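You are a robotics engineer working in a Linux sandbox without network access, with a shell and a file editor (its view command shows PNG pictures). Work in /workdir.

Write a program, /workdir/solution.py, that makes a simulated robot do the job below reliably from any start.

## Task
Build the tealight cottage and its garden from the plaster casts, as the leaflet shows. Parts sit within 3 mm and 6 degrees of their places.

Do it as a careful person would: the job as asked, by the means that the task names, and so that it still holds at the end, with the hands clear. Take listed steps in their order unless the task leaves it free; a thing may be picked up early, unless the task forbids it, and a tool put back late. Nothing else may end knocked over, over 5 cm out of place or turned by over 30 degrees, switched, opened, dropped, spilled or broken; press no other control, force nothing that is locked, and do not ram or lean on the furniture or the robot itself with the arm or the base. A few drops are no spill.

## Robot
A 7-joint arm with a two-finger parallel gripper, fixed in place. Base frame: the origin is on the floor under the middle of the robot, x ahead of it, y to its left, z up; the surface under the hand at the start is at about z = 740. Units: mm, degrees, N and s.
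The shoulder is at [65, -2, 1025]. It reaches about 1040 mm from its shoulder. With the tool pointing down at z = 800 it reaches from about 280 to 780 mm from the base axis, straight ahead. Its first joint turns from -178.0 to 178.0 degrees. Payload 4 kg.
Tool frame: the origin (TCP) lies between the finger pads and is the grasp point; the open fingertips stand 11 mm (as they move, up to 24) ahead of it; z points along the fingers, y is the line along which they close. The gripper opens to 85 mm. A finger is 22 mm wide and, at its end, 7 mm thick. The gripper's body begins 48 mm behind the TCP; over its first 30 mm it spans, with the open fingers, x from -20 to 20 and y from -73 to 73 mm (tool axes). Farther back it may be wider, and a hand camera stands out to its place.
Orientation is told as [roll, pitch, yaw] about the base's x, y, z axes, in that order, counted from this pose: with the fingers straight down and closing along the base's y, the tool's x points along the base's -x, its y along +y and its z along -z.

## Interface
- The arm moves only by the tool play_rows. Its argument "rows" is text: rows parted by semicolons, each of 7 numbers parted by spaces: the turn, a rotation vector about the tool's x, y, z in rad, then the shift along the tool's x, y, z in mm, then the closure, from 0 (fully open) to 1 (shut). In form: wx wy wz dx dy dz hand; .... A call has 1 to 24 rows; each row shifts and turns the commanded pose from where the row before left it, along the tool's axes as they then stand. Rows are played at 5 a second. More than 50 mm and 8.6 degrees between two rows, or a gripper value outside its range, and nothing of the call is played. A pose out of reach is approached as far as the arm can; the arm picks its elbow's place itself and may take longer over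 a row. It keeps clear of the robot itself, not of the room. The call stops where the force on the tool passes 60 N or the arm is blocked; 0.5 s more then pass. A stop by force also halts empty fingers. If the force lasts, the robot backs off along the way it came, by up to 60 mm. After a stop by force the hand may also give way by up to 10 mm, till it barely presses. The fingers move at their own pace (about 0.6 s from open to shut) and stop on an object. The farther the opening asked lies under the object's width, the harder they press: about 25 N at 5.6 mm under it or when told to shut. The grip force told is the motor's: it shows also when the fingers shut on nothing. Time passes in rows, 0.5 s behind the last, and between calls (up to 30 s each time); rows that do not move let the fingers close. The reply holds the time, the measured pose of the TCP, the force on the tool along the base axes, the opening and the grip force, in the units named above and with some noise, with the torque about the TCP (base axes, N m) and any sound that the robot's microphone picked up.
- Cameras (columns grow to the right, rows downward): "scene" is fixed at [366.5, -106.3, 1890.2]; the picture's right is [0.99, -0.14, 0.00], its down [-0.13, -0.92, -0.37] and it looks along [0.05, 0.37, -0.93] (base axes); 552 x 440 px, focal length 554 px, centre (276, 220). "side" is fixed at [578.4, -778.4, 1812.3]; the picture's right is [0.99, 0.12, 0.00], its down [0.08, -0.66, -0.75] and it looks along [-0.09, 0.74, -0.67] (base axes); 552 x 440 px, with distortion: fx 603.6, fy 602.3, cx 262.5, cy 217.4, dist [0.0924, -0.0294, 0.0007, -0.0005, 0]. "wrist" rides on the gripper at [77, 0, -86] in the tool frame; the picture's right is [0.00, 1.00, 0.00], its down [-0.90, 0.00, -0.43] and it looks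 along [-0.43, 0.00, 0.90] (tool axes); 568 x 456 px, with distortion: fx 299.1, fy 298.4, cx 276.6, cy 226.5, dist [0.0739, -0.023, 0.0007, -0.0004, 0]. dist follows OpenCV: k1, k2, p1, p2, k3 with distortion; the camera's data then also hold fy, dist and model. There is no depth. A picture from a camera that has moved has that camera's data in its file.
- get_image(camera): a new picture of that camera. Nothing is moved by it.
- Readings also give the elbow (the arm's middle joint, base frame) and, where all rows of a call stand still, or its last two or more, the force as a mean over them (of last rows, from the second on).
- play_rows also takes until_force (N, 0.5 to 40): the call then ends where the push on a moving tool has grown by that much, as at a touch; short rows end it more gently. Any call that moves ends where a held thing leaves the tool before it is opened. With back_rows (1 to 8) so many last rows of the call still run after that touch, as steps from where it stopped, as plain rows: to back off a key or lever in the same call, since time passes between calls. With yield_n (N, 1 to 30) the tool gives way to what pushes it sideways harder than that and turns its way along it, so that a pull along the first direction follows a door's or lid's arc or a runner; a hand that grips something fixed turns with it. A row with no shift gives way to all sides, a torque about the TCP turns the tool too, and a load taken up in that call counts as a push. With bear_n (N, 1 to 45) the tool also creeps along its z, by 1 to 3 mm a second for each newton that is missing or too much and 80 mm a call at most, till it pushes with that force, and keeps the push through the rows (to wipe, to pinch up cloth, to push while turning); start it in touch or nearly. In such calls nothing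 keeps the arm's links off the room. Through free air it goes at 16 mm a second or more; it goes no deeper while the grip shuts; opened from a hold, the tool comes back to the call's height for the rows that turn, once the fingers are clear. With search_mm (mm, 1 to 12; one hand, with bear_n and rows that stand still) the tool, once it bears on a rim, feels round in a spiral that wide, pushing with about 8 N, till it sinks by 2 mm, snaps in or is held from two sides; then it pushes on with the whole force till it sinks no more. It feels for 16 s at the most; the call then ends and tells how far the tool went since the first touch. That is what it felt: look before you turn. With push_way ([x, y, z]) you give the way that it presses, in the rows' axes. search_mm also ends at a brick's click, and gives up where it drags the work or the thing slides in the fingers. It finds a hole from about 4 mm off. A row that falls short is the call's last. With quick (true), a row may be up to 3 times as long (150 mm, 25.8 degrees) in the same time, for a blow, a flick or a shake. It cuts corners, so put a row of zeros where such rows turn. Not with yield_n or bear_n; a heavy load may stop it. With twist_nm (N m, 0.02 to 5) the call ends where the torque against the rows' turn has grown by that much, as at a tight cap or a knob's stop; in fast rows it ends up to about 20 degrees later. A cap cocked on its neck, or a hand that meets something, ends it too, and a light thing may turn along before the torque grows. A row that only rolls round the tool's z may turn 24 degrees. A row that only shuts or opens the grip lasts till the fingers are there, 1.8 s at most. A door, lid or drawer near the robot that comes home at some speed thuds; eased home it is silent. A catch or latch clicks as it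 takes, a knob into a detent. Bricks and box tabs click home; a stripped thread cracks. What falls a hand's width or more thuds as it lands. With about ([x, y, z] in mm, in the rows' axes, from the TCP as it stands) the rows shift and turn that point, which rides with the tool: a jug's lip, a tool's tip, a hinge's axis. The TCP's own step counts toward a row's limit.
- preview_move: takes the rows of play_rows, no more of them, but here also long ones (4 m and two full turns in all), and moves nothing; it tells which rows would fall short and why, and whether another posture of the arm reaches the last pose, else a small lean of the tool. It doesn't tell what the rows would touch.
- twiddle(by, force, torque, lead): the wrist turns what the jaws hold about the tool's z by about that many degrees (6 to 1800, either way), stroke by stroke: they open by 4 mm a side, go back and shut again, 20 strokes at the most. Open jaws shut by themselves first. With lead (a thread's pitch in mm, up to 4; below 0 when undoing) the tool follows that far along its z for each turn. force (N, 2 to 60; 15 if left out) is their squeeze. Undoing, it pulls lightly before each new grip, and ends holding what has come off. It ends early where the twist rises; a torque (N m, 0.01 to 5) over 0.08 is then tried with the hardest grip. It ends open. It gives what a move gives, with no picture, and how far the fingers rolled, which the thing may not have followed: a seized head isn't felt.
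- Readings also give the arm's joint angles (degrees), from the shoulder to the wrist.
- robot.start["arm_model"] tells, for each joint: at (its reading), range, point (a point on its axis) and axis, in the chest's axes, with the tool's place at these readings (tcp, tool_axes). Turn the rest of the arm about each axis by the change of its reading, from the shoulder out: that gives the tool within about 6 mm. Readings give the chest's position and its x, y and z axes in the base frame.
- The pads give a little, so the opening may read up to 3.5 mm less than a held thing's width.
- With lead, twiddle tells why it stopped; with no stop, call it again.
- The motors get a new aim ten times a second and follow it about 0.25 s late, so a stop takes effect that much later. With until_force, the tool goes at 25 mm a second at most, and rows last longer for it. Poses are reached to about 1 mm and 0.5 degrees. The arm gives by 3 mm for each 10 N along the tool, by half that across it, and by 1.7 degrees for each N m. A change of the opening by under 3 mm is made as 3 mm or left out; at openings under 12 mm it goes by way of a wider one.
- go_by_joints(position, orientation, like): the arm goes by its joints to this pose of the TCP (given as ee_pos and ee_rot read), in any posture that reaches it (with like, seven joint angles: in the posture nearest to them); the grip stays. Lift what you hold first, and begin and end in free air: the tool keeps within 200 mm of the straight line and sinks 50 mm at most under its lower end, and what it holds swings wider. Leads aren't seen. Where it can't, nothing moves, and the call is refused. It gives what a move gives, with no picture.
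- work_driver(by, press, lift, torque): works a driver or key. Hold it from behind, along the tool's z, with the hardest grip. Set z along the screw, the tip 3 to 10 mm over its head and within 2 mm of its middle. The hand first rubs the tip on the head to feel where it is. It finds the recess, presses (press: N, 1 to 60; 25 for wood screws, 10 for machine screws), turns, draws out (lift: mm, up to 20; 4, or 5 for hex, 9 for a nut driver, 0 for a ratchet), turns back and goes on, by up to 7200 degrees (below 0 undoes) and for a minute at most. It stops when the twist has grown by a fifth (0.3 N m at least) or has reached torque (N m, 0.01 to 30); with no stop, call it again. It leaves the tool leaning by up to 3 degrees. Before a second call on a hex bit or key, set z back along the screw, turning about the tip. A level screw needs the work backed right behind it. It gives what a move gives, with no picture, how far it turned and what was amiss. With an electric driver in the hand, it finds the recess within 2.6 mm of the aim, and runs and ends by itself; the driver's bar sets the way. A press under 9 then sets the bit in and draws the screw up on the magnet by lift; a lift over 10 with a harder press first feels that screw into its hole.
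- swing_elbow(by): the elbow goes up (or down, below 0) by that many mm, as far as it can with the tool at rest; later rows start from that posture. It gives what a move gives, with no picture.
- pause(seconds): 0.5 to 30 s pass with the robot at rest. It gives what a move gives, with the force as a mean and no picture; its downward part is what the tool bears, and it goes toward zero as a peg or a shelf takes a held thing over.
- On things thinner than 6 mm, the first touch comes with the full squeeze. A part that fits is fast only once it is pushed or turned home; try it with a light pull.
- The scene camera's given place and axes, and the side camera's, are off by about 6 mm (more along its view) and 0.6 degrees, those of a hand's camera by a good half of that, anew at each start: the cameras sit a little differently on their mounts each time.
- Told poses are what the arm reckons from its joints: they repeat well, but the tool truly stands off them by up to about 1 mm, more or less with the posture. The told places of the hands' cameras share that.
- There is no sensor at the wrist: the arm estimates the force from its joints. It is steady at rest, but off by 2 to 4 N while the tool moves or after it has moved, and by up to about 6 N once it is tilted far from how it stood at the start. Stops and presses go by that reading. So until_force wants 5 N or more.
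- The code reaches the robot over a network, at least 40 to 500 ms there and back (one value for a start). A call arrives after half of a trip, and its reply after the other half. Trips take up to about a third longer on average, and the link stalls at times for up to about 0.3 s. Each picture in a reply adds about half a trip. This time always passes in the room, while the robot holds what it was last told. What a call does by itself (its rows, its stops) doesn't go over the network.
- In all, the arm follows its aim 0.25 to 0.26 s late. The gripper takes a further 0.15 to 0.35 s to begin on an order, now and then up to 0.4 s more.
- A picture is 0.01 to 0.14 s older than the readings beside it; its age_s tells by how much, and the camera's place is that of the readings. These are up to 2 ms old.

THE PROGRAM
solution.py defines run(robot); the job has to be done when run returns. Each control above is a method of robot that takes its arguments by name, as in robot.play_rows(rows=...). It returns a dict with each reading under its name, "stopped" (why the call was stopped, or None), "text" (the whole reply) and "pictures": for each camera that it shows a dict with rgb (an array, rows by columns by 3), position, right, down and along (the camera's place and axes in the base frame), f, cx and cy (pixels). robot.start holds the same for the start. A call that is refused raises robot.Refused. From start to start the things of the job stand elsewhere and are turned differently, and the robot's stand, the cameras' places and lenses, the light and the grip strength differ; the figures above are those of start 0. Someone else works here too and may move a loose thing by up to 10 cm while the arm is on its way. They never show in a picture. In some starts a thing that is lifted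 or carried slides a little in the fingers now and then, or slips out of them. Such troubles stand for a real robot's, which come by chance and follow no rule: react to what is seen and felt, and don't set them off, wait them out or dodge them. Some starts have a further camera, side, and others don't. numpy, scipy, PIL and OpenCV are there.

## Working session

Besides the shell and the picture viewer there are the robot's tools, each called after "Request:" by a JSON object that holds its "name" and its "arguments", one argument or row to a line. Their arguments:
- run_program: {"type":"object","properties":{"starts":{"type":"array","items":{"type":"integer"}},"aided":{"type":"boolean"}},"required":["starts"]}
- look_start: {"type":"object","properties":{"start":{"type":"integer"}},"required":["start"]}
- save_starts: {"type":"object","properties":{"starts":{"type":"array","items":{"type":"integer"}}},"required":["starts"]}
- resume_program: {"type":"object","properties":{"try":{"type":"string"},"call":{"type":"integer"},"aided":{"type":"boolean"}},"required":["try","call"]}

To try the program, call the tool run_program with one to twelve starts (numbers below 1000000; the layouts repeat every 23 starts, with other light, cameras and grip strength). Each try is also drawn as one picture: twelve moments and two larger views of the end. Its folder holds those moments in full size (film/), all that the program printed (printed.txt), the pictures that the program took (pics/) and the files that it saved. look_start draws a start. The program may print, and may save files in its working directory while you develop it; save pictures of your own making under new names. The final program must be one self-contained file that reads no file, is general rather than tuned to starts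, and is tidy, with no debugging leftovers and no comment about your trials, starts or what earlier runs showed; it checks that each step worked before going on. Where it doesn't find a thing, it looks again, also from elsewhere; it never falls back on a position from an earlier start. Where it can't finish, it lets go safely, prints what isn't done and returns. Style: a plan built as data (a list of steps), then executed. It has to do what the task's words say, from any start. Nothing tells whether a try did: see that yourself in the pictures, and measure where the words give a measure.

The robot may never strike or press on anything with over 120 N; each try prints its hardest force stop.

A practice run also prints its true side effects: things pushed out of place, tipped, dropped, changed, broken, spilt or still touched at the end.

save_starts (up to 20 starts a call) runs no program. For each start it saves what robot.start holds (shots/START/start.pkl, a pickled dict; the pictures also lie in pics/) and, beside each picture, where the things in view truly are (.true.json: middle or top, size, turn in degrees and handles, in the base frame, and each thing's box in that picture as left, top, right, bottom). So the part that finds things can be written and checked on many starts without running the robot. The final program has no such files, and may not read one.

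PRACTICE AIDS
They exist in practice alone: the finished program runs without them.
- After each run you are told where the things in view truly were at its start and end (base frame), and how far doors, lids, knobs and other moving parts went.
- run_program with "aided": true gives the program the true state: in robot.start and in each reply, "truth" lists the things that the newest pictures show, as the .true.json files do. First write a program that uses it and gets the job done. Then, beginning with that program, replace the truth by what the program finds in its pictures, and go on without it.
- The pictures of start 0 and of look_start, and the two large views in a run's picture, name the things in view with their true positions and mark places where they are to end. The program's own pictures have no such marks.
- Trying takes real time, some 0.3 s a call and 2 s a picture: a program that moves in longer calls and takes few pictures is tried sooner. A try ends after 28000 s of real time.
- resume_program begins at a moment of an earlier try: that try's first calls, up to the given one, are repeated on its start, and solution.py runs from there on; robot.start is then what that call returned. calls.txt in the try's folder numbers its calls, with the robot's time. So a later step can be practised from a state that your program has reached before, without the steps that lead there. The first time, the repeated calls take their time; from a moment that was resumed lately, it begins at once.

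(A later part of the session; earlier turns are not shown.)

Request:
{"name": "run_program", "arguments": {
  "starts": [49,1,109,22,116,43,9,27,110,13,34,46]
}}

```text
start 49: the program ran to its end; ended at 1471 s after 750 calls; force stops 0; side effects: none; picture: runs/052_start49/film.png
truly, at the start (base frame, mm): garden base middle [476.0, 466.0, 748.0], turned -44.0 degrees; battery tealight middle [857.0, 176.0, 757.0], turned 168.0 degrees; corner post middle [74.0, 611.0, 776.0], turned -146.0 degrees; corner post middle [344.0, 281.0, 776.0], turned 151.0 degrees; corner post middle [257.0, 378.0, 776.0], turned -31.0 degrees; corner post middle [214.0, 703.0, 776.0], turned 115.0 degrees; picket fence middle [182.0, 455.0, 764.0], turned -48.0 degrees; picket fence middle [212.0, 481.0, 764.0], turned -48.0 degrees; side wall middle [242.0, 508.0, 776.0], turned -48.0 degrees; side wall middle [272.0, 535.0, 776.0], turned -48.0 degrees; door wall middle [302.0, 561.0, 776.0], turned -48.0 degrees; window wall middle [332.0, 588.0, 776.0], turned -48.0 degrees; cottage gable middle [324.0, 743.0, 770.0], turned 87.0 degrees; roof slab middle [639.0, 271.0, 754.0], turned 163.0 degrees; chimney pot middle [444.0, 235.0, 752.0], turned -47.0 degrees; potted fir middle [375.0, 383.0, 769.0], turned 21.0 degrees
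truly, at the end (base frame, mm): garden base middle [476.0, 466.0, 748.0], turned -44.0 degrees; battery tealight middle [492.0, 482.0, 767.0], turned 169.0 degrees; corner post middle [504.0, 426.0, 783.0], turned 46.0 degrees; corner post middle [435.0, 492.0, 783.0], turned -44.0 degrees; corner post middle [549.0, 472.0, 783.0], turned 136.0 degrees; corner post middle [479.0, 539.0, 783.0], turned -134.0 degrees; picket fence middle [461.0, 387.0, 764.0], turned 136.0 degrees; picket fence middle [398.0, 448.0, 764.0], turned -44.0 degrees; side wall middle [457.0, 516.0, 784.0], turned -134.0 degrees; side wall middle [526.0, 449.0, 784.0], turned 46.0 degrees; door wall middle [469.0, 459.0, 784.0], turned -44.0 degrees; window wall middle [514.0, 505.0, 784.0], turned -44.0 degrees; cottage gable middle [526.0, 449.0, 842.0], turned -44.0 degrees; roof slab middle [468.0, 458.0, 842.0], turned -44.0 degrees; chimney pot middle [527.0, 449.0, 873.0], turned -47.0 degrees; potted fir middle [396.0, 496.0, 777.0], turned 67.0 degrees
The cottage and its garden are built.
built 20 N 35.0 presses 20

start 1: the program ran to its end; ended at 1193 s after 671 calls; force stops 0; side effects: none; picture: runs/052_start1/film.png
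truly, at the start (base frame, mm): garden base middle [417.0, 394.0, 748.0], turned -124.0 degrees; battery tealight middle [297.0, 272.0, 757.0], turned 37.0 degrees; corner post middle [24.0, 613.0, 776.0], turned 125.0 degrees; corner post middle [361.0, 574.0, 776.0], turned -137.0 degrees; corner post middle [279.0, 322.0, 776.0], turned 62.0 degrees; corner post middle [122.0, 636.0, 776.0], turned 146.0 degrees; picket fence middle [180.0, 392.0, 764.0], turned -45.0 degrees; picket fence middle [209.0, 421.0, 764.0], turned -45.0 degrees; side wall middle [237.0, 449.0, 776.0], turned -45.0 degrees; side wall middle [265.0, 477.0, 776.0], turned -45.0 degrees; door wall middle [293.0, 506.0, 776.0], turned -45.0 degrees; window wall middle [322.0, 534.0, 776.0], turned -45.0 degrees; cottage gable middle [116.0, 529.0, 770.0], turned 85.0 degrees; roof slab middle [458.0, 134.0, 754.0], turned 137.0 degrees; chimney pot middle [629.0, 159.0, 752.0], turned 159.0 degrees; potted fir middle [672.0, 33.0, 769.0], turned 102.0 degrees
truly, at the end (base frame, mm): garden base middle [417.0, 394.0, 748.0], turned -124.0 degrees; battery tealight middle [436.0, 381.0, 767.0], turned 32.0 degrees; corner post middle [382.0, 359.0, 783.0], turned -34.0 degrees; corner post middle [435.0, 324.0, 783.0], turned 56.0 degrees; corner post middle [489.0, 403.0, 783.0], turned 147.0 degrees; corner post middle [436.0, 439.0, 783.0], turned -123.0 degrees; picket fence middle [336.0, 395.0, 764.0], turned 56.0 degrees; picket fence middle [385.0, 468.0, 764.0], turned 57.0 degrees; side wall middle [409.0, 342.0, 784.0], turned -34.0 degrees; side wall middle [462.0, 421.0, 784.0], turned -34.0 degrees; door wall middle [409.0, 399.0, 784.0], turned 56.0 degrees; window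 wall middle [462.0, 364.0, 784.0], turned -124.0 degrees; cottage gable middle [462.0, 421.0, 842.0], turned -124.0 degrees; roof slab middle [408.0, 401.0, 842.0], turned -124.0 degrees; chimney pot middle [462.0, 421.0, 873.0], turned 173.0 degrees; potted fir middle [346.0, 348.0, 777.0], turned 101.0 degrees
left gable: it has shifted in the fingers.
left gable: it has shifted in the fingers.
The cottage and its garden are built.
built 20 N 34.7 presses 20

start 109: the program ran to its end; ended at 4394 s after 1997 calls; force stops 0; side effects: none; picture: runs/052_start109/film.png
truly, at the start (base frame, mm): garden base middle [452.0, 225.0, 748.0], turned -133.0 degrees; battery tealight middle [669.0, 271.0, 757.0], turned -16.0 degrees; corner post middle [286.0, 450.0, 776.0], turned -14.0 degrees; corner post middle [519.0, 355.0, 776.0], turned -107.0 degrees; corner post middle [600.0, 305.0, 776.0], turned -88.0 degrees; corner post middle [504.0, 482.0, 776.0], turned -29.0 degrees; picket fence middle [282.0, 289.0, 764.0], turned -43.0 degrees; picket fence middle [309.0, 318.0, 764.0], turned -43.0 degrees; side wall middle [336.0, 348.0, 776.0], turned -43.0 degrees; side wall middle [363.0, 377.0, 776.0], turned -43.0 degrees; door wall middle [391.0, 406.0, 776.0], turned -43.0 degrees; window wall middle [418.0, 435.0, 776.0], turned -43.0 degrees; cottage gable middle [233.0, 259.0, 770.0], turned 44.0 degrees; roof slab middle [563.0, 21.0, 754.0], turned 105.0 degrees; chimney pot middle [776.0, 3.0, 752.0], turned 89.0 degrees; potted fir middle [653.0, -88.0, 769.0], turned -14.0 degrees
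truly, at the end (base frame, mm): garden base middle [453.0, 225.0, 748.0], turned -133.0 degrees; battery tealight middle [470.0, 209.0, 767.0], turned -15.0 degrees; corner post middle [460.0, 148.0, 784.0], turned 46.0 degrees; corner post middle [407.0, 195.0, 786.0], turned -44.0 degrees; corner post middle [479.0, 271.0, 784.0], turned -134.0 degrees; corner post middle [529.0, 221.0, 784.0], turned 137.0 degrees; picket fence middle [269.0, 292.0, 764.0], turned -47.0 degrees; picket fence middle [298.0, 319.0, 764.0], turned -47.0 degrees; side wall middle [433.0, 172.0, 784.0], turned -42.0 degrees; side wall middle [503.0, 248.0, 785.0], turned 88.0 degrees; door wall middle [443.0, 234.0, 788.0], turned -135.0 degrees; window wall middle [494.0, 185.0, 784.0], turned 46.0 degrees; cottage gable middle [233.0, 259.0, 770.0], turned 44.0 degrees; roof slab middle [563.0, 21.0, 754.0], turned 105.0 degrees; chimney pot middle [776.0, 3.0, 752.0], turned 89.0 degrees; potted fir middle [653.0, -88.0, 769.0], turned -14.0 degrees
left wall: it has shifted in the fingers.
door wall: it has shifted in the fingers.
door wall: the door wall is not where it was.
left gable: it does not go in.
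left gable: it does not go in.
left gable: it does not go in.
left gable: it does not go in.
left gable: it does not go in.
left gable: it does not go in.
left gable: it does not go in.
left gable: it does not go in.
left gable: it does not go in.
left gable: it does not go in.
left gable: it does not go in.
left gable: it does not go in.
left gable: it does not go in.
left gable: it does not go in.
Stopping: the left gable could not be set.
Not done: left gable, right gable.
built 9 N 34.2 presses 71

start 22: the program ran to its end; ended at 1473 s after 676 calls; force stops 0; side effects: none; picture: runs/052_start22/film.png
truly, at the start (base frame, mm): garden base middle [441.0, 295.0, 748.0], turned -70.0 degrees; battery tealight middle [599.0, 168.0, 757.0], turned 50.0 degrees; corner post middle [487.0, 544.0, 776.0], turned -12.0 degrees; corner post middle [150.0, 698.0, 776.0], turned -22.0 degrees; corner post middle [466.0, 501.0, 776.0], turned -65.0 degrees; corner post middle [166.0, 535.0, 776.0], turned 173.0 degrees; picket fence middle [184.0, 346.0, 764.0], turned -40.0 degrees; picket fence middle [210.0, 376.0, 764.0], turned -40.0 degrees; side wall middle [236.0, 407.0, 776.0], turned -40.0 degrees; side wall middle [262.0, 437.0, 776.0], turned -40.0 degrees; door wall middle [288.0, 468.0, 776.0], turned -40.0 degrees; window wall middle [314.0, 498.0, 776.0], turned -40.0 degrees; cottage gable middle [68.0, 509.0, 770.0], turned 131.0 degrees; roof slab middle [710.0, -68.0, 754.0], turned -139.0 degrees; chimney pot middle [865.0, 94.0, 752.0], turned 148.0 degrees; potted fir middle [637.0, -28.0, 769.0], turned 102.0 degrees
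truly, at the end (base frame, mm): garden base middle [441.0, 295.0, 748.0], turned -70.0 degrees; battery tealight middle [463.0, 303.0, 767.0], turned 55.0 degrees; corner post middle [510.0, 269.0, 783.0], turned 110.0 degrees; corner post middle [477.0, 359.0, 783.0], turned -160.0 degrees; corner post middle [449.0, 247.0, 783.0], turned 20.0 degrees; corner post middle [417.0, 338.0, 783.0], turned -69.0 degrees; picket fence middle [393.0, 231.0, 764.0], turned 109.0 degrees; picket fence middle [364.0, 314.0, 764.0], turned 110.0 degrees; side wall middle [479.0, 258.0, 784.0], turned -160.0 degrees; side wall middle [447.0, 349.0, 784.0], turned 20.0 degrees; door wall middle [434.0, 292.0, 784.0], turned -70.0 degrees; window wall middle [493.0, 313.0, 784.0], turned 110.0 degrees; cottage gable middle [480.0, 258.0, 842.0], turned 110.0 degrees; roof slab middle [495.0, 314.0, 842.0], turned 110.0 degrees; chimney pot middle [480.0, 258.0, 873.0], turned -141.0 degrees; potted fir middle [384.0, 358.0, 777.0], turned 122.0 degrees
The cottage and its garden are built.
built 20 N 33.3 presses 20

start 116: the program ran to its end; ended at 1202 s after 634 calls; force stops 0; side effects: none; picture: runs/052_start116/film.png
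truly, at the start (base frame, mm): garden base middle [417.0, 394.0, 748.0], turned -124.0 degrees; battery tealight middle [297.0, 272.0, 757.0], turned 37.0 degrees; corner post middle [24.0, 613.0, 776.0], turned 125.0 degrees; corner post middle [361.0, 574.0, 776.0], turned -137.0 degrees; corner post middle [279.0, 322.0, 776.0], turned 62.0 degrees; corner post middle [122.0, 636.0, 776.0], turned 146.0 degrees; picket fence middle [180.0, 392.0, 764.0], turned -45.0 degrees; picket fence middle [209.0, 421.0, 764.0], turned -45.0 degrees; side wall middle [237.0, 449.0, 776.0], turned -45.0 degrees; side wall middle [265.0, 477.0, 776.0], turned -45.0 degrees; door wall middle [293.0, 506.0, 776.0], turned -45.0 degrees; window wall middle [322.0, 534.0, 776.0], turned -45.0 degrees; cottage gable middle [116.0, 529.0, 770.0], turned 85.0 degrees; roof slab middle [458.0, 133.0, 754.0], turned 137.0 degrees; chimney pot middle [629.0, 159.0, 752.0], turned 159.0 degrees; potted fir middle [672.0, 33.0, 769.0], turned 102.0 degrees
truly, at the end (base frame, mm): garden base middle [417.0, 394.0, 748.0], turned -124.0 degrees; battery tealight middle [436.0, 382.0, 767.0], turned 32.0 degrees; corner post middle [489.0, 403.0, 783.0], turned 147.0 degrees; corner post middle [436.0, 324.0, 783.0], turned 56.0 degrees; corner post middle [383.0, 359.0, 783.0], turned -34.0 degrees; corner post middle [436.0, 439.0, 783.0], turned -124.0 degrees; picket fence middle [337.0, 395.0, 764.0], turned 57.0 degrees; picket fence middle [385.0, 468.0, 764.0], turned 56.0 degrees; side wall middle [410.0, 341.0, 784.0], turned -33.0 degrees; side wall middle [462.0, 421.0, 784.0], turned -33.0 degrees; door wall middle [409.0, 399.0, 784.0], turned -124.0 degrees; window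 wall middle [462.0, 364.0, 784.0], turned -124.0 degrees; cottage gable middle [462.0, 421.0, 842.0], turned -124.0 degrees; roof slab middle [408.0, 400.0, 842.0], turned -123.0 degrees; chimney pot middle [462.0, 421.0, 873.0], turned 155.0 degrees; potted fir middle [346.0, 347.0, 777.0], turned 99.0 degrees
The cottage and its garden are built.
built 20 N 33.6 presses 20

start 43: the program ran to its end; ended at 1322 s after 651 calls; force stops 0; side effects: none; picture: runs/052_start43/film.png
truly, at the start (base frame, mm): garden base middle [594.0, 180.0, 748.0], turned -89.0 degrees; battery tealight middle [694.0, -245.0, 757.0], turned 27.0 degrees; corner post middle [464.0, 524.0, 776.0], turned -157.0 degrees; corner post middle [521.0, 645.0, 776.0], turned 123.0 degrees; corner post middle [394.0, 185.0, 776.0], turned 150.0 degrees; corner post middle [453.0, 454.0, 776.0], turned 97.0 degrees; picket fence middle [390.0, 363.0, 764.0], turned -92.0 degrees; picket fence middle [430.0, 361.0, 764.0], turned -92.0 degrees; side wall middle [470.0, 359.0, 776.0], turned -92.0 degrees; side wall middle [510.0, 358.0, 776.0], turned -92.0 degrees; door wall middle [550.0, 356.0, 776.0], turned -92.0 degrees; window wall middle [590.0, 354.0, 776.0], turned -92.0 degrees; cottage gable middle [689.0, 404.0, 770.0], turned 72.0 degrees; roof slab middle [611.0, -14.0, 754.0], turned 128.0 degrees; chimney pot middle [617.0, -190.0, 752.0], turned -88.0 degrees; potted fir middle [428.0, -291.0, 769.0], turned -127.0 degrees
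truly, at the end (base frame, mm): garden base middle [594.0, 180.0, 748.0], turned -89.0 degrees; battery tealight middle [618.0, 180.0, 767.0], turned 24.0 degrees; corner post middle [585.0, 228.0, 783.0], turned -89.0 degrees; corner post middle [649.0, 229.0, 783.0], turned -180.0 degrees; corner post middle [650.0, 133.0, 783.0], turned 91.0 degrees; corner post middle [586.0, 132.0, 783.0], turned 1.0 degrees; picket fence middle [528.0, 135.0, 764.0], turned -90.0 degrees; picket fence middle [527.0, 223.0, 764.0], turned 90.0 degrees; side wall middle [616.0, 229.0, 784.0], turned -179.0 degrees; side wall middle [619.0, 133.0, 784.0], turned -179.0 degrees; door wall middle [585.0, 180.0, 784.0], turned -89.0 degrees; window wall middle [649.0, 181.0, 784.0], turned -89.0 degrees; cottage gable middle [618.0, 132.0, 842.0], turned 91.0 degrees; roof slab middle [651.0, 182.0, 842.0], turned 91.0 degrees; chimney pot middle [617.0, 229.0, 873.0], turned -86.0 degrees; potted fir middle [561.0, 258.0, 777.0], turned -127.0 degrees
The cottage and its garden are built.
built 20 N 32.7 presses 20

start 9: the program ran to its end; ended at 1558 s after 798 calls; force stops 0; side effects: none; picture: runs/052_start9/film.png
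truly, at the start (base frame, mm): garden base middle [494.0, 355.0, 748.0], turned -49.0 degrees; battery tealight middle [409.0, 238.0, 757.0], turned -141.0 degrees; corner post middle [567.0, 199.0, 776.0], turned -87.0 degrees; corner post middle [452.0, 751.0, 776.0], turned -20.0 degrees; corner post middle [281.0, 599.0, 776.0], turned -136.0 degrees; corner post middle [335.0, 261.0, 776.0], turned 162.0 degrees; picket fence middle [301.0, 463.0, 764.0], turned -55.0 degrees; picket fence middle [334.0, 486.0, 764.0], turned -55.0 degrees; side wall middle [366.0, 509.0, 776.0], turned -55.0 degrees; side wall middle [399.0, 532.0, 776.0], turned -55.0 degrees; door wall middle [432.0, 555.0, 776.0], turned -55.0 degrees; window wall middle [465.0, 578.0, 776.0], turned -55.0 degrees; cottage gable middle [159.0, 622.0, 770.0], turned 88.0 degrees; roof slab middle [680.0, 236.0, 754.0], turned -115.0 degrees; chimney pot middle [711.0, 105.0, 752.0], turned -112.0 degrees; potted fir middle [880.0, 229.0, 769.0], turned 136.0 degrees
truly, at the end (base frame, mm): garden base middle [494.0, 355.0, 748.0], turned -49.0 degrees; battery tealight middle [511.0, 371.0, 767.0], turned -145.0 degrees; corner post middle [455.0, 385.0, 783.0], turned -48.0 degrees; corner post middle [503.0, 428.0, 783.0], turned -139.0 degrees; corner post middle [519.0, 313.0, 783.0], turned 41.0 degrees; corner post middle [567.0, 356.0, 783.0], turned 131.0 degrees; picket fence middle [472.0, 278.0, 764.0], turned 131.0 degrees; picket fence middle [414.0, 344.0, 764.0], turned 132.0 degrees; side wall middle [543.0, 335.0, 784.0], turned -138.0 degrees; side wall middle [479.0, 406.0, 784.0], turned -138.0 degrees; door wall middle [487.0, 349.0, 784.0], turned -48.0 degrees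; window wall middle [535.0, 392.0, 784.0], turned -49.0 degrees; cottage gable middle [543.0, 335.0, 842.0], turned 131.0 degrees; roof slab middle [536.0, 393.0, 842.0], turned 131.0 degrees; chimney pot middle [543.0, 335.0, 873.0], turned -116.0 degrees; potted fir middle [520.0, 275.0, 777.0], turned -114.0 degrees
ridge: the ridge is not where it was.
The cottage and its garden are built.
built 20 N 32.6 presses 20

start 27: the program ran to its end; ended at 1305 s after 759 calls; force stops 0; side effects: none; picture: runs/052_start27/film.png
truly, at the start (base frame, mm): garden base middle [465.0, 303.0, 748.0], turned -52.0 degrees; battery tealight middle [806.0, 150.0, 757.0], turned -179.0 degrees; corner post middle [244.0, 695.0, 776.0], turned -8.0 degrees; corner post middle [187.0, 514.0, 776.0], turned -107.0 degrees; corner post middle [368.0, 215.0, 776.0], turned -104.0 degrees; corner post middle [479.0, 517.0, 776.0], turned 118.0 degrees; picket fence middle [231.0, 370.0, 764.0], turned -47.0 degrees; picket fence middle [260.0, 397.0, 764.0], turned -47.0 degrees; side wall middle [290.0, 425.0, 776.0], turned -47.0 degrees; side wall middle [319.0, 452.0, 776.0], turned -47.0 degrees; door wall middle [348.0, 479.0, 776.0], turned -47.0 degrees; window wall middle [378.0, 506.0, 776.0], turned -47.0 degrees; cottage gable middle [258.0, 596.0, 770.0], turned 143.0 degrees; roof slab middle [499.0, 56.0, 754.0], turned 144.0 degrees; chimney pot middle [665.0, -63.0, 752.0], turned 149.0 degrees; potted fir middle [661.0, 251.0, 769.0], turned -31.0 degrees
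truly, at the end (base frame, mm): garden base middle [465.0, 303.0, 748.0], turned -52.0 degrees; battery tealight middle [483.0, 317.0, 767.0], turned -64.0 degrees; corner post middle [479.0, 374.0, 783.0], turned -142.0 degrees; corner post middle [428.0, 334.0, 783.0], turned -52.0 degrees; corner post middle [538.0, 299.0, 783.0], turned 128.0 degrees; corner post middle [488.0, 259.0, 783.0], turned 39.0 degrees; picket fence middle [440.0, 226.0, 764.0], turned 129.0 degrees; picket fence middle [385.0, 296.0, 764.0], turned -51.0 degrees; side wall middle [453.0, 354.0, 784.0], turned 39.0 degrees; side wall middle [514.0, 279.0, 784.0], turned 39.0 degrees; door wall middle [458.0, 297.0, 784.0], turned -52.0 degrees; window wall middle [509.0, 336.0, 784.0], turned -52.0 degrees; cottage gable middle [514.0, 279.0, 842.0], turned 129.0 degrees; roof slab middle [457.0, 296.0, 842.0], turned -51.0 degrees; chimney pot middle [454.0, 355.0, 873.0], turned 144.0 degrees; potted fir middle [488.0, 221.0, 777.0], turned 139.0 degrees
front left post: it has shifted in the fingers.
front slab: it has shifted in the fingers.
front slab: it has shifted in the fingers.
The cottage and its garden are built.
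built 20 N 32.6 presses 20

start 110: the program ran to its end; ended at 1569 s after 926 calls; force stops 0; side effects: none; picture: runs/052_start110/film.png
truly, at the start (base frame, mm): garden base middle [451.0, 343.0, 748.0], turned -41.0 degrees; battery tealight middle [291.0, 271.0, 757.0], turned -89.0 degrees; corner post middle [351.0, 235.0, 776.0], turned 32.0 degrees; corner post middle [185.0, 565.0, 776.0], turned -1.0 degrees; corner post middle [439.0, 555.0, 776.0], turned -142.0 degrees; corner post middle [138.0, 489.0, 776.0], turned 113.0 degrees; picket fence middle [226.0, 403.0, 764.0], turned -50.0 degrees; picket fence middle [257.0, 429.0, 764.0], turned -50.0 degrees; side wall middle [288.0, 454.0, 776.0], turned -50.0 degrees; side wall middle [319.0, 480.0, 776.0], turned -50.0 degrees; door wall middle [350.0, 505.0, 776.0], turned -50.0 degrees; window wall middle [381.0, 531.0, 776.0], turned -50.0 degrees; cottage gable middle [51.0, 511.0, 770.0], turned 51.0 degrees; roof slab middle [401.0, 145.0, 754.0], turned -14.0 degrees; chimney pot middle [792.0, 78.0, 752.0], turned 7.0 degrees; potted fir middle [770.0, 25.0, 769.0], turned -152.0 degrees
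truly, at the end (base frame, mm): garden base middle [451.0, 343.0, 748.0], turned -41.0 degrees; battery tealight middle [467.0, 361.0, 767.0], turned -90.0 degrees; corner post middle [452.0, 416.0, 783.0], turned -131.0 degrees; corner post middle [410.0, 368.0, 783.0], turned -42.0 degrees; corner post middle [482.0, 304.0, 783.0], turned 49.0 degrees; corner post middle [524.0, 352.0, 783.0], turned 139.0 degrees; picket fence middle [374.0, 322.0, 768.0], turned -41.0 degrees; picket fence middle [441.0, 263.0, 764.0], turned 139.0 degrees; side wall middle [503.0, 329.0, 784.0], turned -131.0 degrees; side wall middle [431.0, 392.0, 784.0], turned -131.0 degrees; door wall middle [445.0, 336.0, 784.0], turned -41.0 degrees; window wall middle [488.0, 384.0, 784.0], turned -41.0 degrees; cottage gable middle [431.0, 392.0, 842.0], turned -41.0 degrees; roof slab middle [445.0, 335.0, 842.0], turned -41.0 degrees; chimney pot middle [503.0, 329.0, 873.0], turned 11.0 degrees; potted fir middle [489.0, 266.0, 777.0], turned 31.0 degrees
ridge: the ridge is not where it was.
left fence: it has shifted in the fingers.
right fence: the fingers did not close on it as expected.
right fence: it has shifted in the fingers.
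The cottage and its garden are built.
built 20 N 31.7 presses 22

start 13: the program ran to its end; ended at 1619 s after 757 calls; force stops 0; side effects: none; picture: runs/052_start13/film.png
truly, at the start (base frame, mm): garden base middle [433.0, 443.0, 748.0], turned -51.0 degrees; battery tealight middle [382.0, 630.0, 757.0], turned -172.0 degrees; corner post middle [234.0, 842.0, 776.0], turned 88.0 degrees; corner post middle [111.0, 563.0, 776.0], turned 24.0 degrees; corner post middle [80.0, 699.0, 776.0], turned 31.0 degrees; corner post middle [458.0, 605.0, 776.0], turned -42.0 degrees; picket fence middle [169.0, 461.0, 764.0], turned -52.0 degrees; picket fence middle [200.0, 486.0, 764.0], turned -52.0 degrees; side wall middle [232.0, 510.0, 776.0], turned -52.0 degrees; side wall middle [263.0, 535.0, 776.0], turned -52.0 degrees; door wall middle [295.0, 559.0, 776.0], turned -52.0 degrees; window wall middle [326.0, 584.0, 776.0], turned -52.0 degrees; cottage gable middle [147.0, 628.0, 770.0], turned 24.0 degrees; roof slab middle [395.0, 248.0, 754.0], turned -71.0 degrees; chimney pot middle [745.0, 117.0, 752.0], turned 142.0 degrees; potted fir middle [775.0, 280.0, 769.0], turned -160.0 degrees
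truly, at the end (base frame, mm): garden base middle [433.0, 443.0, 748.0], turned -51.0 degrees; battery tealight middle [452.0, 458.0, 767.0], turned -177.0 degrees; corner post middle [446.0, 515.0, 783.0], turned -141.0 degrees; corner post middle [396.0, 474.0, 783.0], turned -51.0 degrees; corner post middle [457.0, 400.0, 783.0], turned 39.0 degrees; corner post middle [506.0, 441.0, 783.0], turned 130.0 degrees; picket fence middle [410.0, 366.0, 764.0], turned 129.0 degrees; picket fence middle [353.0, 435.0, 764.0], turned 129.0 degrees; side wall middle [421.0, 495.0, 784.0], turned 40.0 degrees; side wall middle [481.0, 420.0, 784.0], turned 39.0 degrees; door wall middle [427.0, 437.0, 784.0], turned -51.0 degrees; window wall middle [476.0, 478.0, 784.0], turned -51.0 degrees; cottage gable middle [421.0, 495.0, 842.0], turned -51.0 degrees; roof slab middle [425.0, 437.0, 842.0], turned -51.0 degrees; chimney pot middle [422.0, 494.0, 873.0], turned 138.0 degrees; potted fir middle [457.0, 362.0, 777.0], turned -30.0 degrees
ridge: the ridge is not where it was.
The cottage and its garden are built.
built 20 N 31.3 presses 20

start 34: the program ran to its end; ended at 1217 s after 662 calls; force stops 0; side effects: none; picture: runs/052_start34/film.png
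truly, at the start (base frame, mm): garden base middle [427.0, 324.0, 748.0], turned 149.0 degrees; battery tealight middle [747.0, 104.0, 757.0], turned 111.0 degrees; corner post middle [400.0, 597.0, 776.0], turned -130.0 degrees; corner post middle [501.0, 456.0, 776.0], turned 0.0 degrees; corner post middle [259.0, 648.0, 776.0], turned -175.0 degrees; corner post middle [518.0, 551.0, 776.0], turned 61.0 degrees; picket fence middle [204.0, 432.0, 764.0], turned -49.0 degrees; picket fence middle [235.0, 458.0, 764.0], turned -49.0 degrees; side wall middle [265.0, 484.0, 776.0], turned -49.0 degrees; side wall middle [295.0, 510.0, 776.0], turned -49.0 degrees; door wall middle [326.0, 536.0, 776.0], turned -49.0 degrees; window wall middle [356.0, 562.0, 776.0], turned -49.0 degrees; cottage gable middle [106.0, 695.0, 770.0], turned -173.0 degrees; roof slab middle [517.0, 111.0, 754.0], turned -69.0 degrees; chimney pot middle [637.0, -6.0, 752.0], turned 110.0 degrees; potted fir middle [676.0, 330.0, 769.0], turned -35.0 degrees
truly, at the end (base frame, mm): garden base middle [427.0, 324.0, 748.0], turned 149.0 degrees; battery tealight middle [416.0, 305.0, 767.0], turned 110.0 degrees; corner post middle [390.0, 356.0, 783.0], turned -121.0 degrees; corner post middle [473.0, 307.0, 783.0], turned 149.0 degrees; corner post middle [358.0, 301.0, 783.0], turned -31.0 degrees; corner post middle [440.0, 252.0, 783.0], turned 59.0 degrees; picket fence middle [423.0, 404.0, 764.0], turned -30.0 degrees; picket fence middle [499.0, 359.0, 764.0], turned -31.0 degrees; side wall middle [374.0, 328.0, 784.0], turned -120.0 degrees; side wall middle [456.0, 279.0, 784.0], turned -121.0 degrees; door wall middle [432.0, 331.0, 784.0], turned 150.0 degrees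; window wall middle [399.0, 276.0, 784.0], turned -31.0 degrees; cottage gable middle [456.0, 280.0, 842.0], turned 149.0 degrees; roof slab middle [432.0, 333.0, 842.0], turned 149.0 degrees; chimney pot middle [456.0, 280.0, 873.0], turned -162.0 degrees; potted fir middle [510.0, 313.0, 777.0], turned 159.0 degrees
The cottage and its garden are built.
built 20 N 30.8 presses 20

start 46: the program ran to its end; ended at 1285 s after 720 calls; force stops 0; side effects: none; picture: runs/052_start46/film.png
truly, at the start (base frame, mm): garden base middle [398.0, 271.0, 748.0], turned -106.0 degrees; battery tealight middle [620.0, 233.0, 757.0], turned -88.0 degrees; corner post middle [326.0, 112.0, 776.0], turned -40.0 degrees; corner post middle [250.0, 188.0, 776.0], turned 152.0 degrees; corner post middle [526.0, 398.0, 776.0], turned -84.0 degrees; corner post middle [74.0, 480.0, 776.0], turned 148.0 degrees; picket fence middle [180.0, 322.0, 764.0], turned -45.0 degrees; picket fence middle [209.0, 350.0, 764.0], turned -45.0 degrees; side wall middle [237.0, 378.0, 776.0], turned -45.0 degrees; side wall middle [265.0, 407.0, 776.0], turned -45.0 degrees; door wall middle [293.0, 435.0, 776.0], turned -45.0 degrees; window wall middle [322.0, 463.0, 776.0], turned -45.0 degrees; cottage gable middle [-9.0, 564.0, 770.0], turned -60.0 degrees; roof slab middle [801.0, 61.0, 754.0], turned -47.0 degrees; chimney pot middle [569.0, 205.0, 752.0], turned -111.0 degrees; potted fir middle [576.0, 1.0, 769.0], turned -29.0 degrees
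truly, at the end (base frame, mm): garden base middle [398.0, 271.0, 748.0], turned -106.0 degrees; battery tealight middle [420.0, 264.0, 767.0], turned -89.0 degrees; corner post middle [464.0, 301.0, 783.0], turned 164.0 degrees; corner post middle [437.0, 209.0, 783.0], turned 74.0 degrees; corner post middle [402.0, 319.0, 783.0], turned -106.0 degrees; corner post middle [376.0, 227.0, 783.0], turned -16.0 degrees; picket fence middle [321.0, 247.0, 764.0], turned 74.0 degrees; picket fence middle [346.0, 332.0, 764.0], turned 74.0 degrees; side wall middle [407.0, 218.0, 784.0], turned -16.0 degrees; side wall middle [433.0, 310.0, 784.0], turned 164.0 degrees; door wall middle [389.0, 273.0, 784.0], turned 74.0 degrees; window wall middle [450.0, 255.0, 784.0], turned 74.0 degrees; cottage gable middle [407.0, 218.0, 842.0], turned -106.0 degrees; roof slab middle [388.0, 274.0, 842.0], turned -106.0 degrees; chimney pot middle [407.0, 218.0, 873.0], turned -111.0 degrees; potted fir middle [387.0, 355.0, 777.0], turned 135.0 degrees
The cottage and its garden are built.
built 20 N 30.2 presses 20
```

```bash
cd /workdir; grep -n "STEP window wall" -A400 runs/052_start109/trace.txt | awk '/STEP left gable/{exit} {print}' | grep -v "elbow\|slot\|guide\|base " | cut -c1-170
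```

```text
153:STEP window wall @212
154-[50/68] pin window wall 0.93 [57.] [ 1.2 -0.6  0.   0.  -0.  -0.2]
155-grasp True 0.2 6.85 lean 0 0 tips 0 0
156-[51/69] between 0.9 [ 0.2  -0.07 -0.01  0.02  0.    0.08] [-0.44  0.6  -0.28 -0.08 -0.4   0.42]
157-opening 6.9 4.0 [-0.2 -0.8  1.3]
158-[52/70] hold 0.92 [1.28] [0. 0. 0.] [-0.11 -0.   -0.03 -0.18  0.02 -0.39]
159-[53/71] hold 0.83 [1.14] [0. 0. 0.] [-0.03  0.2   0.01  0.01 -0.   -0.41]
163-miss [-0.81 -0.04 14.71] [-0.23  0.1   0.14] stray 0.86
164-[56/72] hold 0.9 [1.22] [0. 0. 0.] [-0.05  0.13 -0.01 -0.02 -0.   -0.46]
168-miss [ 0.31  0.1  -0.19] [-0.07  0.56  0.11] stray 0.44
169-[59/73] hold 0.93 [1.23] [0. 0. 0.] [-0.03  0.11 -0.01 -0.03 -0.   -0.45]
173-miss [-0.29  0.04 -0.51] [-0.28 -0.42  0.24] stray 0.42
174-[62/74] hold 0.93 [1.23] [0. 0. 0.] [-0.03  0.12  0.01 -0.03 -0.   -0.43]
178-miss [ 0.37 -0.3   1.05] [ 0.31 -0.01  0.18] stray 0.48
179-[65/75] hold 0.92 [1.23] [0. 0. 0.] [-0.04  0.09 -0.   -0.05 -0.   -0.44]
183-miss [-0.39  0.24 -0.2 ] [-0.08  0.58  0.2 ] stray 0.46
184-[68/76] hold 0.93 [1.23] [0. 0. 0.] [-0.03  0.13 -0.   -0.   -0.   -0.45]
188-miss [-0.54  0.65  0.11] [-0.84 -0.31  0.27] stray 0.87
189-pressed - [ 0.7 -1.9  0.2] [-0.22 -0.22  0.1 ] depth 56
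191-[71/77] verify window wall 0.99 [-0.36 -0.44  0.3   0.22  0.09 -0.04] [48.]
192-STEP left wall @252
194-[72/78] pin side wall 0.94 [45.] [ 0.5 -0.  -0.   0.  -0.  -0.2]
195-grasp True 0.4 6.85 lean 0 0 tips 0 0
196-[73/79] between 0.93 [-0.58  0.17 -0.01 -0.02 -0.    0.14] [ 0.55 -0.17  0.43  0.2  -1.12  0.2 ]
197-opening 7.3 5.4 [-2.1  1.7  1. ]
198-[74/80] hold 0.9 [1.25] [0. 0. 0.] [-0.01  0.29 -0.    0.14 -0.01 -0.19]
199-[75/81] hold 0.83 [1.06 0.95 0.88] [0. 0. 0.] [ 0.    0.36 -0.01  0.15  0.   -0.18]
203-miss [-1.02  1.05 14.02] [-0.27  0.16  0.33] stray 1.45
204-[78/82] hold 0.87 [1.   0.86 0.81] [0. 0. 0.] [-0.07  0.34 -0.03  0.14 -0.   -0.18]
208-miss [-0.1  -0.17 -0.23] [ 0.27  0.62 -0.28] stray 0.30
209-[81/83] hold 0.85 [1.06 0.92 0.84] [0. 0. 0.] [-0.01  0.34 -0.    0.14  0.01 -0.17]
213-miss [-0.23 -0.45 -0.17] [-0.25 -0.08 -0.04] stray 0.51
214-[84/84] hold 0.84 [1.06 0.93 0.85] [0. 0. 0.] [-0.02  0.33 -0.01  0.13  0.01 -0.17]
218-miss [-0.48 -0.4  -0.  ] [-0.3  -0.55  0.03] stray 0.67
219-[87/85] hold 0.85 [1.02 0.89 0.79] [0. 0. 0.] [-0.06  0.38 -0.02  0.15 -0.   -0.17]
223-miss [ 0.77  0.72 -0.28] [0.4  0.35 0.06] stray 1.07
224-[90/86] hold 0.88 [1.04 0.91 0.86] [0. 0. 0.] [-0.06  0.34 -0.03  0.14  0.   -0.17]
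228-miss [-0.23 -0.65 -0.29] [0.37 0.35 0.1 ] stray 0.69
229-pressed - [-1.9 -0.5 -0.1] [-0.18 -0.69 36.1 ] depth 56
230-[93/87] hold SLID 0.66 [0.61 0.69 0.58] [0. 8. 0.] [ 0.01  0.33  0.01  0.1   0.   -0.15]
234-miss [-0.16  0.69 -5.94] [-0.06  0.44 -0.44] stray 0.83
235-[96/88] hold 0.7 [0.84 0.7  0.65] [0. 0. 0.] [ 0.04  0.36  0.02  0.13 -0.   -0.15]
239-miss [-0.26 -0.22 -0.1 ] [-0.21 -0.07  0.2 ] stray 0.35
240-pressed - [-0.6 -0.4  0.4] [-0.03  0.35 21.9 ] depth 56
241-[99/89] hold SLID 0.85 [0.65 0.56 0.71] [ 1.6 -4.2 -6.5] [ 0.07  0.32  0.01  0.1  -0.01 -0.15]
242-UNSTEADY
243-[100/90] hold 0.8 [1.07 0.93 0.78] [0. 0. 0.] [ 0.04  0.2   0.01  0.04 -0.01 -0.14]
244-down [0.01 0.82 0.08] [-1.4 -0.5  3.9]
245-[101/91] pin side wall 0.52 [12.] [ 1.2  0.3  0.  -0.   0.   0.9]
246-[102/91] pin side wall 0.88 [11.] [-20.5  -0.    0.   -0.    0.   -1. ]
247-[103/92] pin side wall 0.92 [77.] [-0.  -0.3 -0.  -0.  -0.   0.3]
248-grasp True 0.4 6.85 lean 0 0 tips 0 0
249-[104/93] between 0.68 [-0.05  0.1   0.    0.   -0.   -0.17] [ 0.09  0.1  -1.    0.19  0.05  0.44]
250-opening 6.9 4.6 [-1.4  0.1  0.2]
251-[105/94] hold 0.91 [1.21] [0. 0. 0.] [ 0.03 -0.21 -0.   -0.07 -0.   -0.12]
252-[106/95] hold 0.86 [0.97 0.9  0.85] [0. 0. 0.] [-0.02 -0.29  0.   -0.1   0.   -0.11]
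256-miss [-0.79  0.2  14.61] [-0.28 -0.22  0.02] stray 0.78
257-[109/96] hold 0.84 [0.91 0.9  0.81] [0. 0. 0.] [-0.01 -0.23 -0.   -0.04  0.   -0.1 ]
261-miss [-0.2   0.61 -0.65] [-0.35 -0.71 -0.27] stray 0.61
262-[112/97] hold 0.83 [0.91 0.85 0.76] [0. 0. 0.] [ 0.01 -0.26 -0.   -0.06 -0.   -0.12]
266-miss [-0.07 -0.15  0.25] [-0.24 -0.22  0.43] stray 0.29
267-[115/98] hold 0.83 [0.9  0.87 0.8 ] [0. 0. 0.] [ 0.01 -0.28 -0.   -0.08 -0.   -0.14]
271-miss [-0.43 -0.17  0.36] [-0.32 -0.22 -0.3 ] stray 0.48
272-[118/99] hold 0.84 [0.94 0.9  0.85] [0. 0. 0.] [ 0.   -0.31 -0.   -0.1  -0.   -0.13]
276-miss [ 0.08 -0.16  0.85] [ 0.15 -0.31  0.44] stray 0.32
277-pressed - [-2.   0.7  1.5] [-0.15 -0.63  3.96] depth 56
279-[121/100] verify left wall 0.95 [-0.26 -0.37  0.25 -0.27 -0.3  -0.55] [30.]
280-STEP right wall @321
281-[122/101] pin side wall 0.97 [43.] [ 0.3 -0.2  0.   0.   0.  -0.1]
282-grasp True 0.4 6.85 lean 0 0 tips 0 0
283-[123/102] between 0.95 [ 0.13 -0.16  0.    0.03 -0.   -0.19] [-0.31 -0.14  0.43  0.76 -0.9  -0.52]
284-opening 6.9 5.5 [ 0.  -1.1 -0.2]
285-[124/103] hold 0.9 [1.27] [0. 0. 0.] [ 0.02 -0.42 -0.01 -0.3  -0.01 -0.12]
286-[125/104] hold 0.9 [1.17] [0. 0. 0.] [ 0.04 -0.34 -0.02 -0.17  0.01 -0.2 ]
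290-miss [ 0.61 -1.41 13.13] [-0.09 -0.15  0.35] stray 1.57
291-[128/105] hold 0.88 [1.1] [0. 0. 0.] [ 0.04 -0.3  -0.01 -0.16  0.   -0.17]
295-miss [ 0.08 -0.57  0.71] [-0.61 -0.07 -0.38] stray 0.66
296-[131/106] hold 0.9 [1.17] [0. 0. 0.] [ 0.04 -0.33 -0.02 -0.18  0.   -0.2 ]
300-miss [ 0.22  0.83 -0.15] [-0.13 -0.17  0.38] stray 0.86
301-[134/107] hold 0.86 [1.1  0.95 0.81] [0. 0. 0.] [ 0.02 -0.35 -0.   -0.19  0.01 -0.16]
305-miss [-0.48  0.14 -0.68] [ 0.34 -0.3  -0.31] stray 0.58
306-[137/108] hold 0.88 [1.11] [0. 0. 0.] [ 0.01 -0.28  0.   -0.12  0.02 -0.17]
310-miss [ 0.62 -0.07  0.45] [-0.52 -0.09  0.38] stray 0.74
311-[140/109] hold 0.9 [1.14] [0. 0. 0.] [ 0.06 -0.34 -0.02 -0.19  0.01 -0.2 ]
315-miss [-0.02  0.01  0.59] [ 0.41 -0.29 -0.21] stray 0.20
316-pressed - [-0.6  0.7  0.7] [0.11 0.2  0.79] depth 56
318-[143/110] verify right wall 0.99 [ 0.19 -0.6   0.5  -0.48  0.35 -0.3 ] [34.]
319-STEP door wall @350
320-[144/111] pin door wall 0.99 [60.] [ 1.1 -0.3  0.   0.   0.  -0.1]
321-grasp True 0.2 6.85 lean 0 0 tips 0 0
322-[145/112] between 0.86 [ 0.51 -0.19  0.01  0.01  0.   -0.01] [ 0.62 -0.4   1.03 -0.27 -0.98 -0.02]
323-opening 7.3 4.7 [-1.3 -0.4 -0.9]
324-[146/113] hold 0.97 [1.35] [0. 0. 0.] [-0.01 -0.31  0.03 -0.26  0.02 -0.38]
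325-[147/114] hold 0.94 [1.27] [0. 0. 0.] [ 0.   -0.18  0.01 -0.13  0.04 -0.49]
329-miss [-0.33  0.87 13.78] [-0.07  0.17  0.56] stray 1.01
330-[150/115] hold 0.93 [1.29] [0. 0. 0.] [-0.   -0.21 -0.   -0.15  0.03 -0.53]
334-miss [0.23 0.21 0.32] [-0.63 -0.25  0.27] stray 0.38
335-pressed - [-1.6  0.7 -0.9] [-0.77  0.92 14.82] depth 56
336-[153/116] hold 0.46 [0.46 0.36 0.4 ] [0. 0. 0.] [-0.   -0.25  0.   -0.07 -0.   -0.24]
340-miss [ 0.63 -0.1   2.41] [-0.56 -0.27 -0.14] stray 0.66
341-[156/117] hold 0.48 [0.48 0.37 0.42] [0. 0. 0.] [ 0.02 -0.25 -0.01 -0.07 -0.   -0.24]
345-miss [-0.57  0.44  0.94] [-0.09 -0.39 -0.09] stray 0.77
346-[159/118] hold 0.46 [0.44 0.34 0.4 ] [0. 0. 0.] [ 0.   -0.25  0.   -0.07  0.   -0.22]
350-miss [ 0.36 -0.49 -0.57] [ 0.58  0.48 -0.1 ] stray 0.65
351-[162/119] hold 0.47 [0.46 0.36 0.42] [0. 0. 0.] [ 0.02 -0.22 -0.   -0.06 -0.   -0.22]
355-miss [-0.67  0.06  0.79] [-0.1  -0.44  0.03] stray 0.75
356-[165/120] hold 0.49 [0.48 0.36 0.4 ] [0. 0. 0.] [ 0.   -0.25 -0.   -0.08 -0.   -0.25]
360-miss [ 0.87 -0.08 -0.62] [-0.03  0.03 -0.06] stray 0.88
361-[168/121] hold 0.47 [0.47 0.36 0.42] [0. 0. 0.] [-0.   -0.25  0.   -0.08  0.   -0.24]
365-miss [-0.48  0.02  0.79] [-0.11 -0.48  0.15] stray 0.57
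366-pressed - [-1.5  1.4 -1. ] [-0.43  0.92 12.69] depth 56
367-[171/122] hold 0.34 [0.35 0.28 0.25] [0. 0. 0.] [-0.   -0.42  0.    0.09  0.   -0.27]
368-UNSTEADY
369-[172/123] hold SLID 0.64 [0.39 0.24 0.45] [  3.9  15.9 -18.5] [-0.01 -0.74  0.01 -0.2   0.01 -0.28]
370-down [-0.28 -0.3  -2.6 ] [-0.6 -0.5  0.1]
372-[173/124] pin door wall 0.35 [-11.] [-1.1 -1.2 -0.   0.  -0.  -3.8]
373-[174/124] pin door wall 0.35 [-11.] [-3.5  3.8 -0.  -0.   0.   2.5]
374-[175/125] pin door wall 0.25 [-46.] [-2.7 -0.   0.   0.  -0.  -2.5]
375-[176/125] pin door wall 0.26 [-49.] [-3.   1.3 -0.   0.  -0.  -0.8]
377-[177/126] pin door wall 0.38 [-65.] [10.2  0.1 -0.1  0.   0.  -3.9]
378-[178/126] pin door wall 0.37 [-26.] [-2.3  1.  -0.   0.   0.  -4. ]
380-[179/127] pin door wall 0.28 [-85.] [ 1.1  0.4 -0.1  0.   0.  -3.2]
381-[180/127] pin door wall 0.25 [-99.] [-1.8  1.6 -0.  -0.   0.  -0.9]
382-TROUBLE the door wall is not where it was T0 @405
398-[181/144] verify door wall 0.25 [-0.61  1.21 -1.02  1.27  0.39 -0.31] [-50.]
401-fallen door wall 0.8 166 [0.7] [387.  384.4 791.7] [-0.98 -0.21 -0.  ]
402-fallen door wall 0.78 163 [0.68] [387.1 384.4 791.7] [-0.98  0.21  0.  ]
403-fallen door wall 0.81 174 [0.69] [386.8 384.1 791.7] [ 0.98  0.2  -0.  ]
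404-fallen door wall 0.69 106 [0.67] [387.4 384.7 786.4] [-0.98  0.2   0.  ]
405-fallen door wall 0.74 118 [0.64] [387.9 385.3 786.7] [-0.98 -0.22  0.  ]
406-fallen door wall 0.63 100 [0.68] [386.3 383.8 796.4] [ 0.98 -0.22  0.  ]
407-fallen door wall 0.79 161 [0.69] [387.2 384.5 791.7] [ 0.98  0.21 -0.  ]
408-fallen door wall 0.78 161 [0.68] [386.9 384.2 791.7] [ 0.98 -0.2   0.  ]
409-fallen door wall 0.74 119 [0.64] [388.  385.4 786.7] [-0.97 -0.23  0.  ]
410-fallen door wall 0.74 121 [0.64] [388.  385.3 786.7] [0.97 0.22 0.  ]
411-fallen door wall 0.81 179 [0.7] [387.  384.3 791.7] [-0.98 -0.21 -0.  ]
412-fallen door wall 0.79 163 [0.68] [386.8 384.1 791.7] [-0.98  0.2   0.  ]
413-[182/148] found door wall 0.79 [387.  384.3 791.7] [-0.98 -0.21 -0.  ]
414-blue [0.16, 0.41, -0.56, -0.54]
415-stock 6 [('fence', 296.0, 318.0, 0), ('fence', 267.0, 291.0, 0), ('slab', 746.0, -154.0, 0), ('gable', 160.0, 574.0, 0), ('slab', 560.0, 22.0, 0), ('fir', 648.0, -88.
416-[183/149] pin door wall 0.95 [48.] [ 0.5 -0.9 -1.2  0.1 -0.9 -0. ]
417-grasp False 2.9 6.85 lean 42 50 tips 91 0
418-[184/150] between 0.96 [ 0.16  0.18  0.22 -0.23 -0.11 -0.04] [-0.01 -0.46 -0.41  0.36 -0.47  0.05]
419-opening 7.3 3.7 [ 0.9 -0.7  2.1]
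420-[185/151] hold SLID 0.82 [0.63 1.03 0.81] [1.5 1.7 0. ] [ 0.04 -0.33  0.03 -0.06 -0.01 -0.28]
422-[186/152] hold 0.95 [1.23] [0. 0. 0.] [ 0.06 -0.2   0.05  0.07 -0.02 -0.25]
423-down [ 0.06 -0.01 -0.63] [-1.3 -0.8  3. ]
425-[187/153] pin door wall 0.92 [52.] [-1.8 -0.9  0.   0.  -0.  -1.3]
426-grasp True 0.2 6.85 lean 0 0 tips 0 0
427-[188/154] between 0.91 [-0.24  0.1   0.01  0.01 -0.01  0.11] [ 0.68 -0.08 -0.14 -0.14  0.08  0.21]
428-opening 7.3 4.0 [-1.1  0.8  0.1]
429-[189/155] hold 0.99 [1.36] [0. 0. 0.] [-0.03  0.14 -0.02  0.11 -0.01 -0.49]
430-[190/156] hold 0.96 [1.32] [0. 0. 0.] [ 0.06  0.14  0.02  0.08 -0.04 -0.5 ]
434-miss [-0.88 -0.88 13.83] [-0.18  0.2   0.47] stray 1.29
435-[193/157] hold 0.97 [1.35] [0. 0. 0.] [ 0.05  0.1   0.01  0.05 -0.05 -0.53]
439-miss [-0.3  -0.3  -0.19] [-0.17  0.19  0.17] stray 0.45
440-[196/158] hold 0.97 [1.35] [0. 0. 0.] [ 0.05  0.09  0.01  0.03 -0.04 -0.5 ]
444-miss [-0.21 -0.3  -0.16] [0.43 0.58 0.1 ] stray 0.37
445-[199/159] hold 0.96 [1.33] [0. 0. 0.] [ 0.03  0.13  0.01  0.08 -0.04 -0.52]
449-miss [ 0.38 -0.07 -0.28] [-0.31 -0.3  -0.06] stray 0.39
450-[202/160] hold 0.96 [1.34] [0. 0. 0.] [ 0.05  0.1   0.01  0.04 -0.04 -0.51]
454-miss [-0.5  -0.35 -0.33] [-0.17  0.18 -0.02] stray 0.61
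455-[205/161] hold 0.98 [1.35] [0. 0. 0.] [ 0.04  0.11  0.01  0.06 -0.04 -0.52]
459-miss [-0.37 -0.07 -0.63] [-0.79 -0.2   0.11] stray 0.51
460-pressed - [-1.  -1.2  0.9] [-0.25  0.29 22.87] depth 56
461-[208/162] hold 0.98 [1.36] [0. 0. 0.] [ 0.06  0.1   0.01  0.07  0.03 -0.47]
465-miss [0.31 0.84 1.76] [-0.71  0.33 -0.03] stray 0.87
466-[211/163] hold 0.93 [1.31] [0. 0. 0.] [ 0.03  0.22  0.01  0.2   0.02 -0.47]
470-miss [-0.04  0.35  0.08] [-0.45 -0.29  0.01] stray 0.35
471-[214/164] hold 0.98 [1.37] [0. 0. 0.] [ 0.05  0.1   0.01  0.06  0.04 -0.46]
475-miss [ 0.27 -1.14 -0.1 ] [ 0.16 -0.32  0.07] stray 1.15
476-[217/165] hold 0.95 [1.32] [0. 0. 0.] [ 0.05  0.11  0.01  0.09  0.03 -0.5 ]
480-miss [-0.47  1.15  0.55] [-0.64  0.8  -0.08] stray 1.19
481-[220/166] hold 0.96 [1.35] [0. 0. 0.] [ 0.05  0.11  0.01  0.07  0.03 -0.46]
485-miss [-0.26 -0.52 -0.92] [ 0.03 -0.16  0.  ] stray 0.59
486-[223/167] hold 0.94 [1.32] [0. 0. 0.] [ 0.04  0.12  0.01  0.07  0.02 -0.45]
490-miss [ 0.06 -0.4   0.25] [0.11 0.36 0.01] stray 0.42
491-pressed - [0.7 0.  0. ] [-0.17  1.16 17.66] depth 56
492-[226/168] hold SLID 0.89 [0.93 1.11] [ 0. -2.  0.] [-0.04  0.22 -0.01  0.21  0.02 -0.52]
496-miss [0.12 0.99 4.75] [-0.53  0.44  0.15] stray 0.98
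497-[229/169] hold 0.93 [1.3] [0. 0. 0.] [-0.03  0.1  -0.02  0.09  0.01 -0.5 ]
501-miss [ 0.02 -0.89 -0.02] [-0.04 -0.15  0.  ] stray 0.90
502-[232/170] hold 0.95 [1.32] [0. 0. 0.] [-0.02  0.09 -0.01  0.07  0.01 -0.48]
506-miss [-0.23 -0.08  0.45] [ 0.48 -0.26  0.05] stray 0.32
507-[235/171] hold 0.93 [1.3] [0. 0. 0.] [-0.02  0.13 -0.01  0.1   0.02 -0.49]
511-miss [ 0.03  0.39 -0.33] [-0.41  0.42  0.13] stray 0.41
512-[238/172] hold 0.92 [1.29] [0. 0. 0.] [-0.03  0.1  -0.01  0.08  0.02 -0.49]
516-miss [ 0.07 -0.05 -0.11] [0.1  0.34 0.1 ] stray 0.18
517-pressed - [-1.2  0.4  0.4] [0.09 0.23 6.99] depth 56
519-[241/173] verify door wall 0.56 [ 0.36 -0.11  0.2   0.08  0.3  -0.23] [10.]
```

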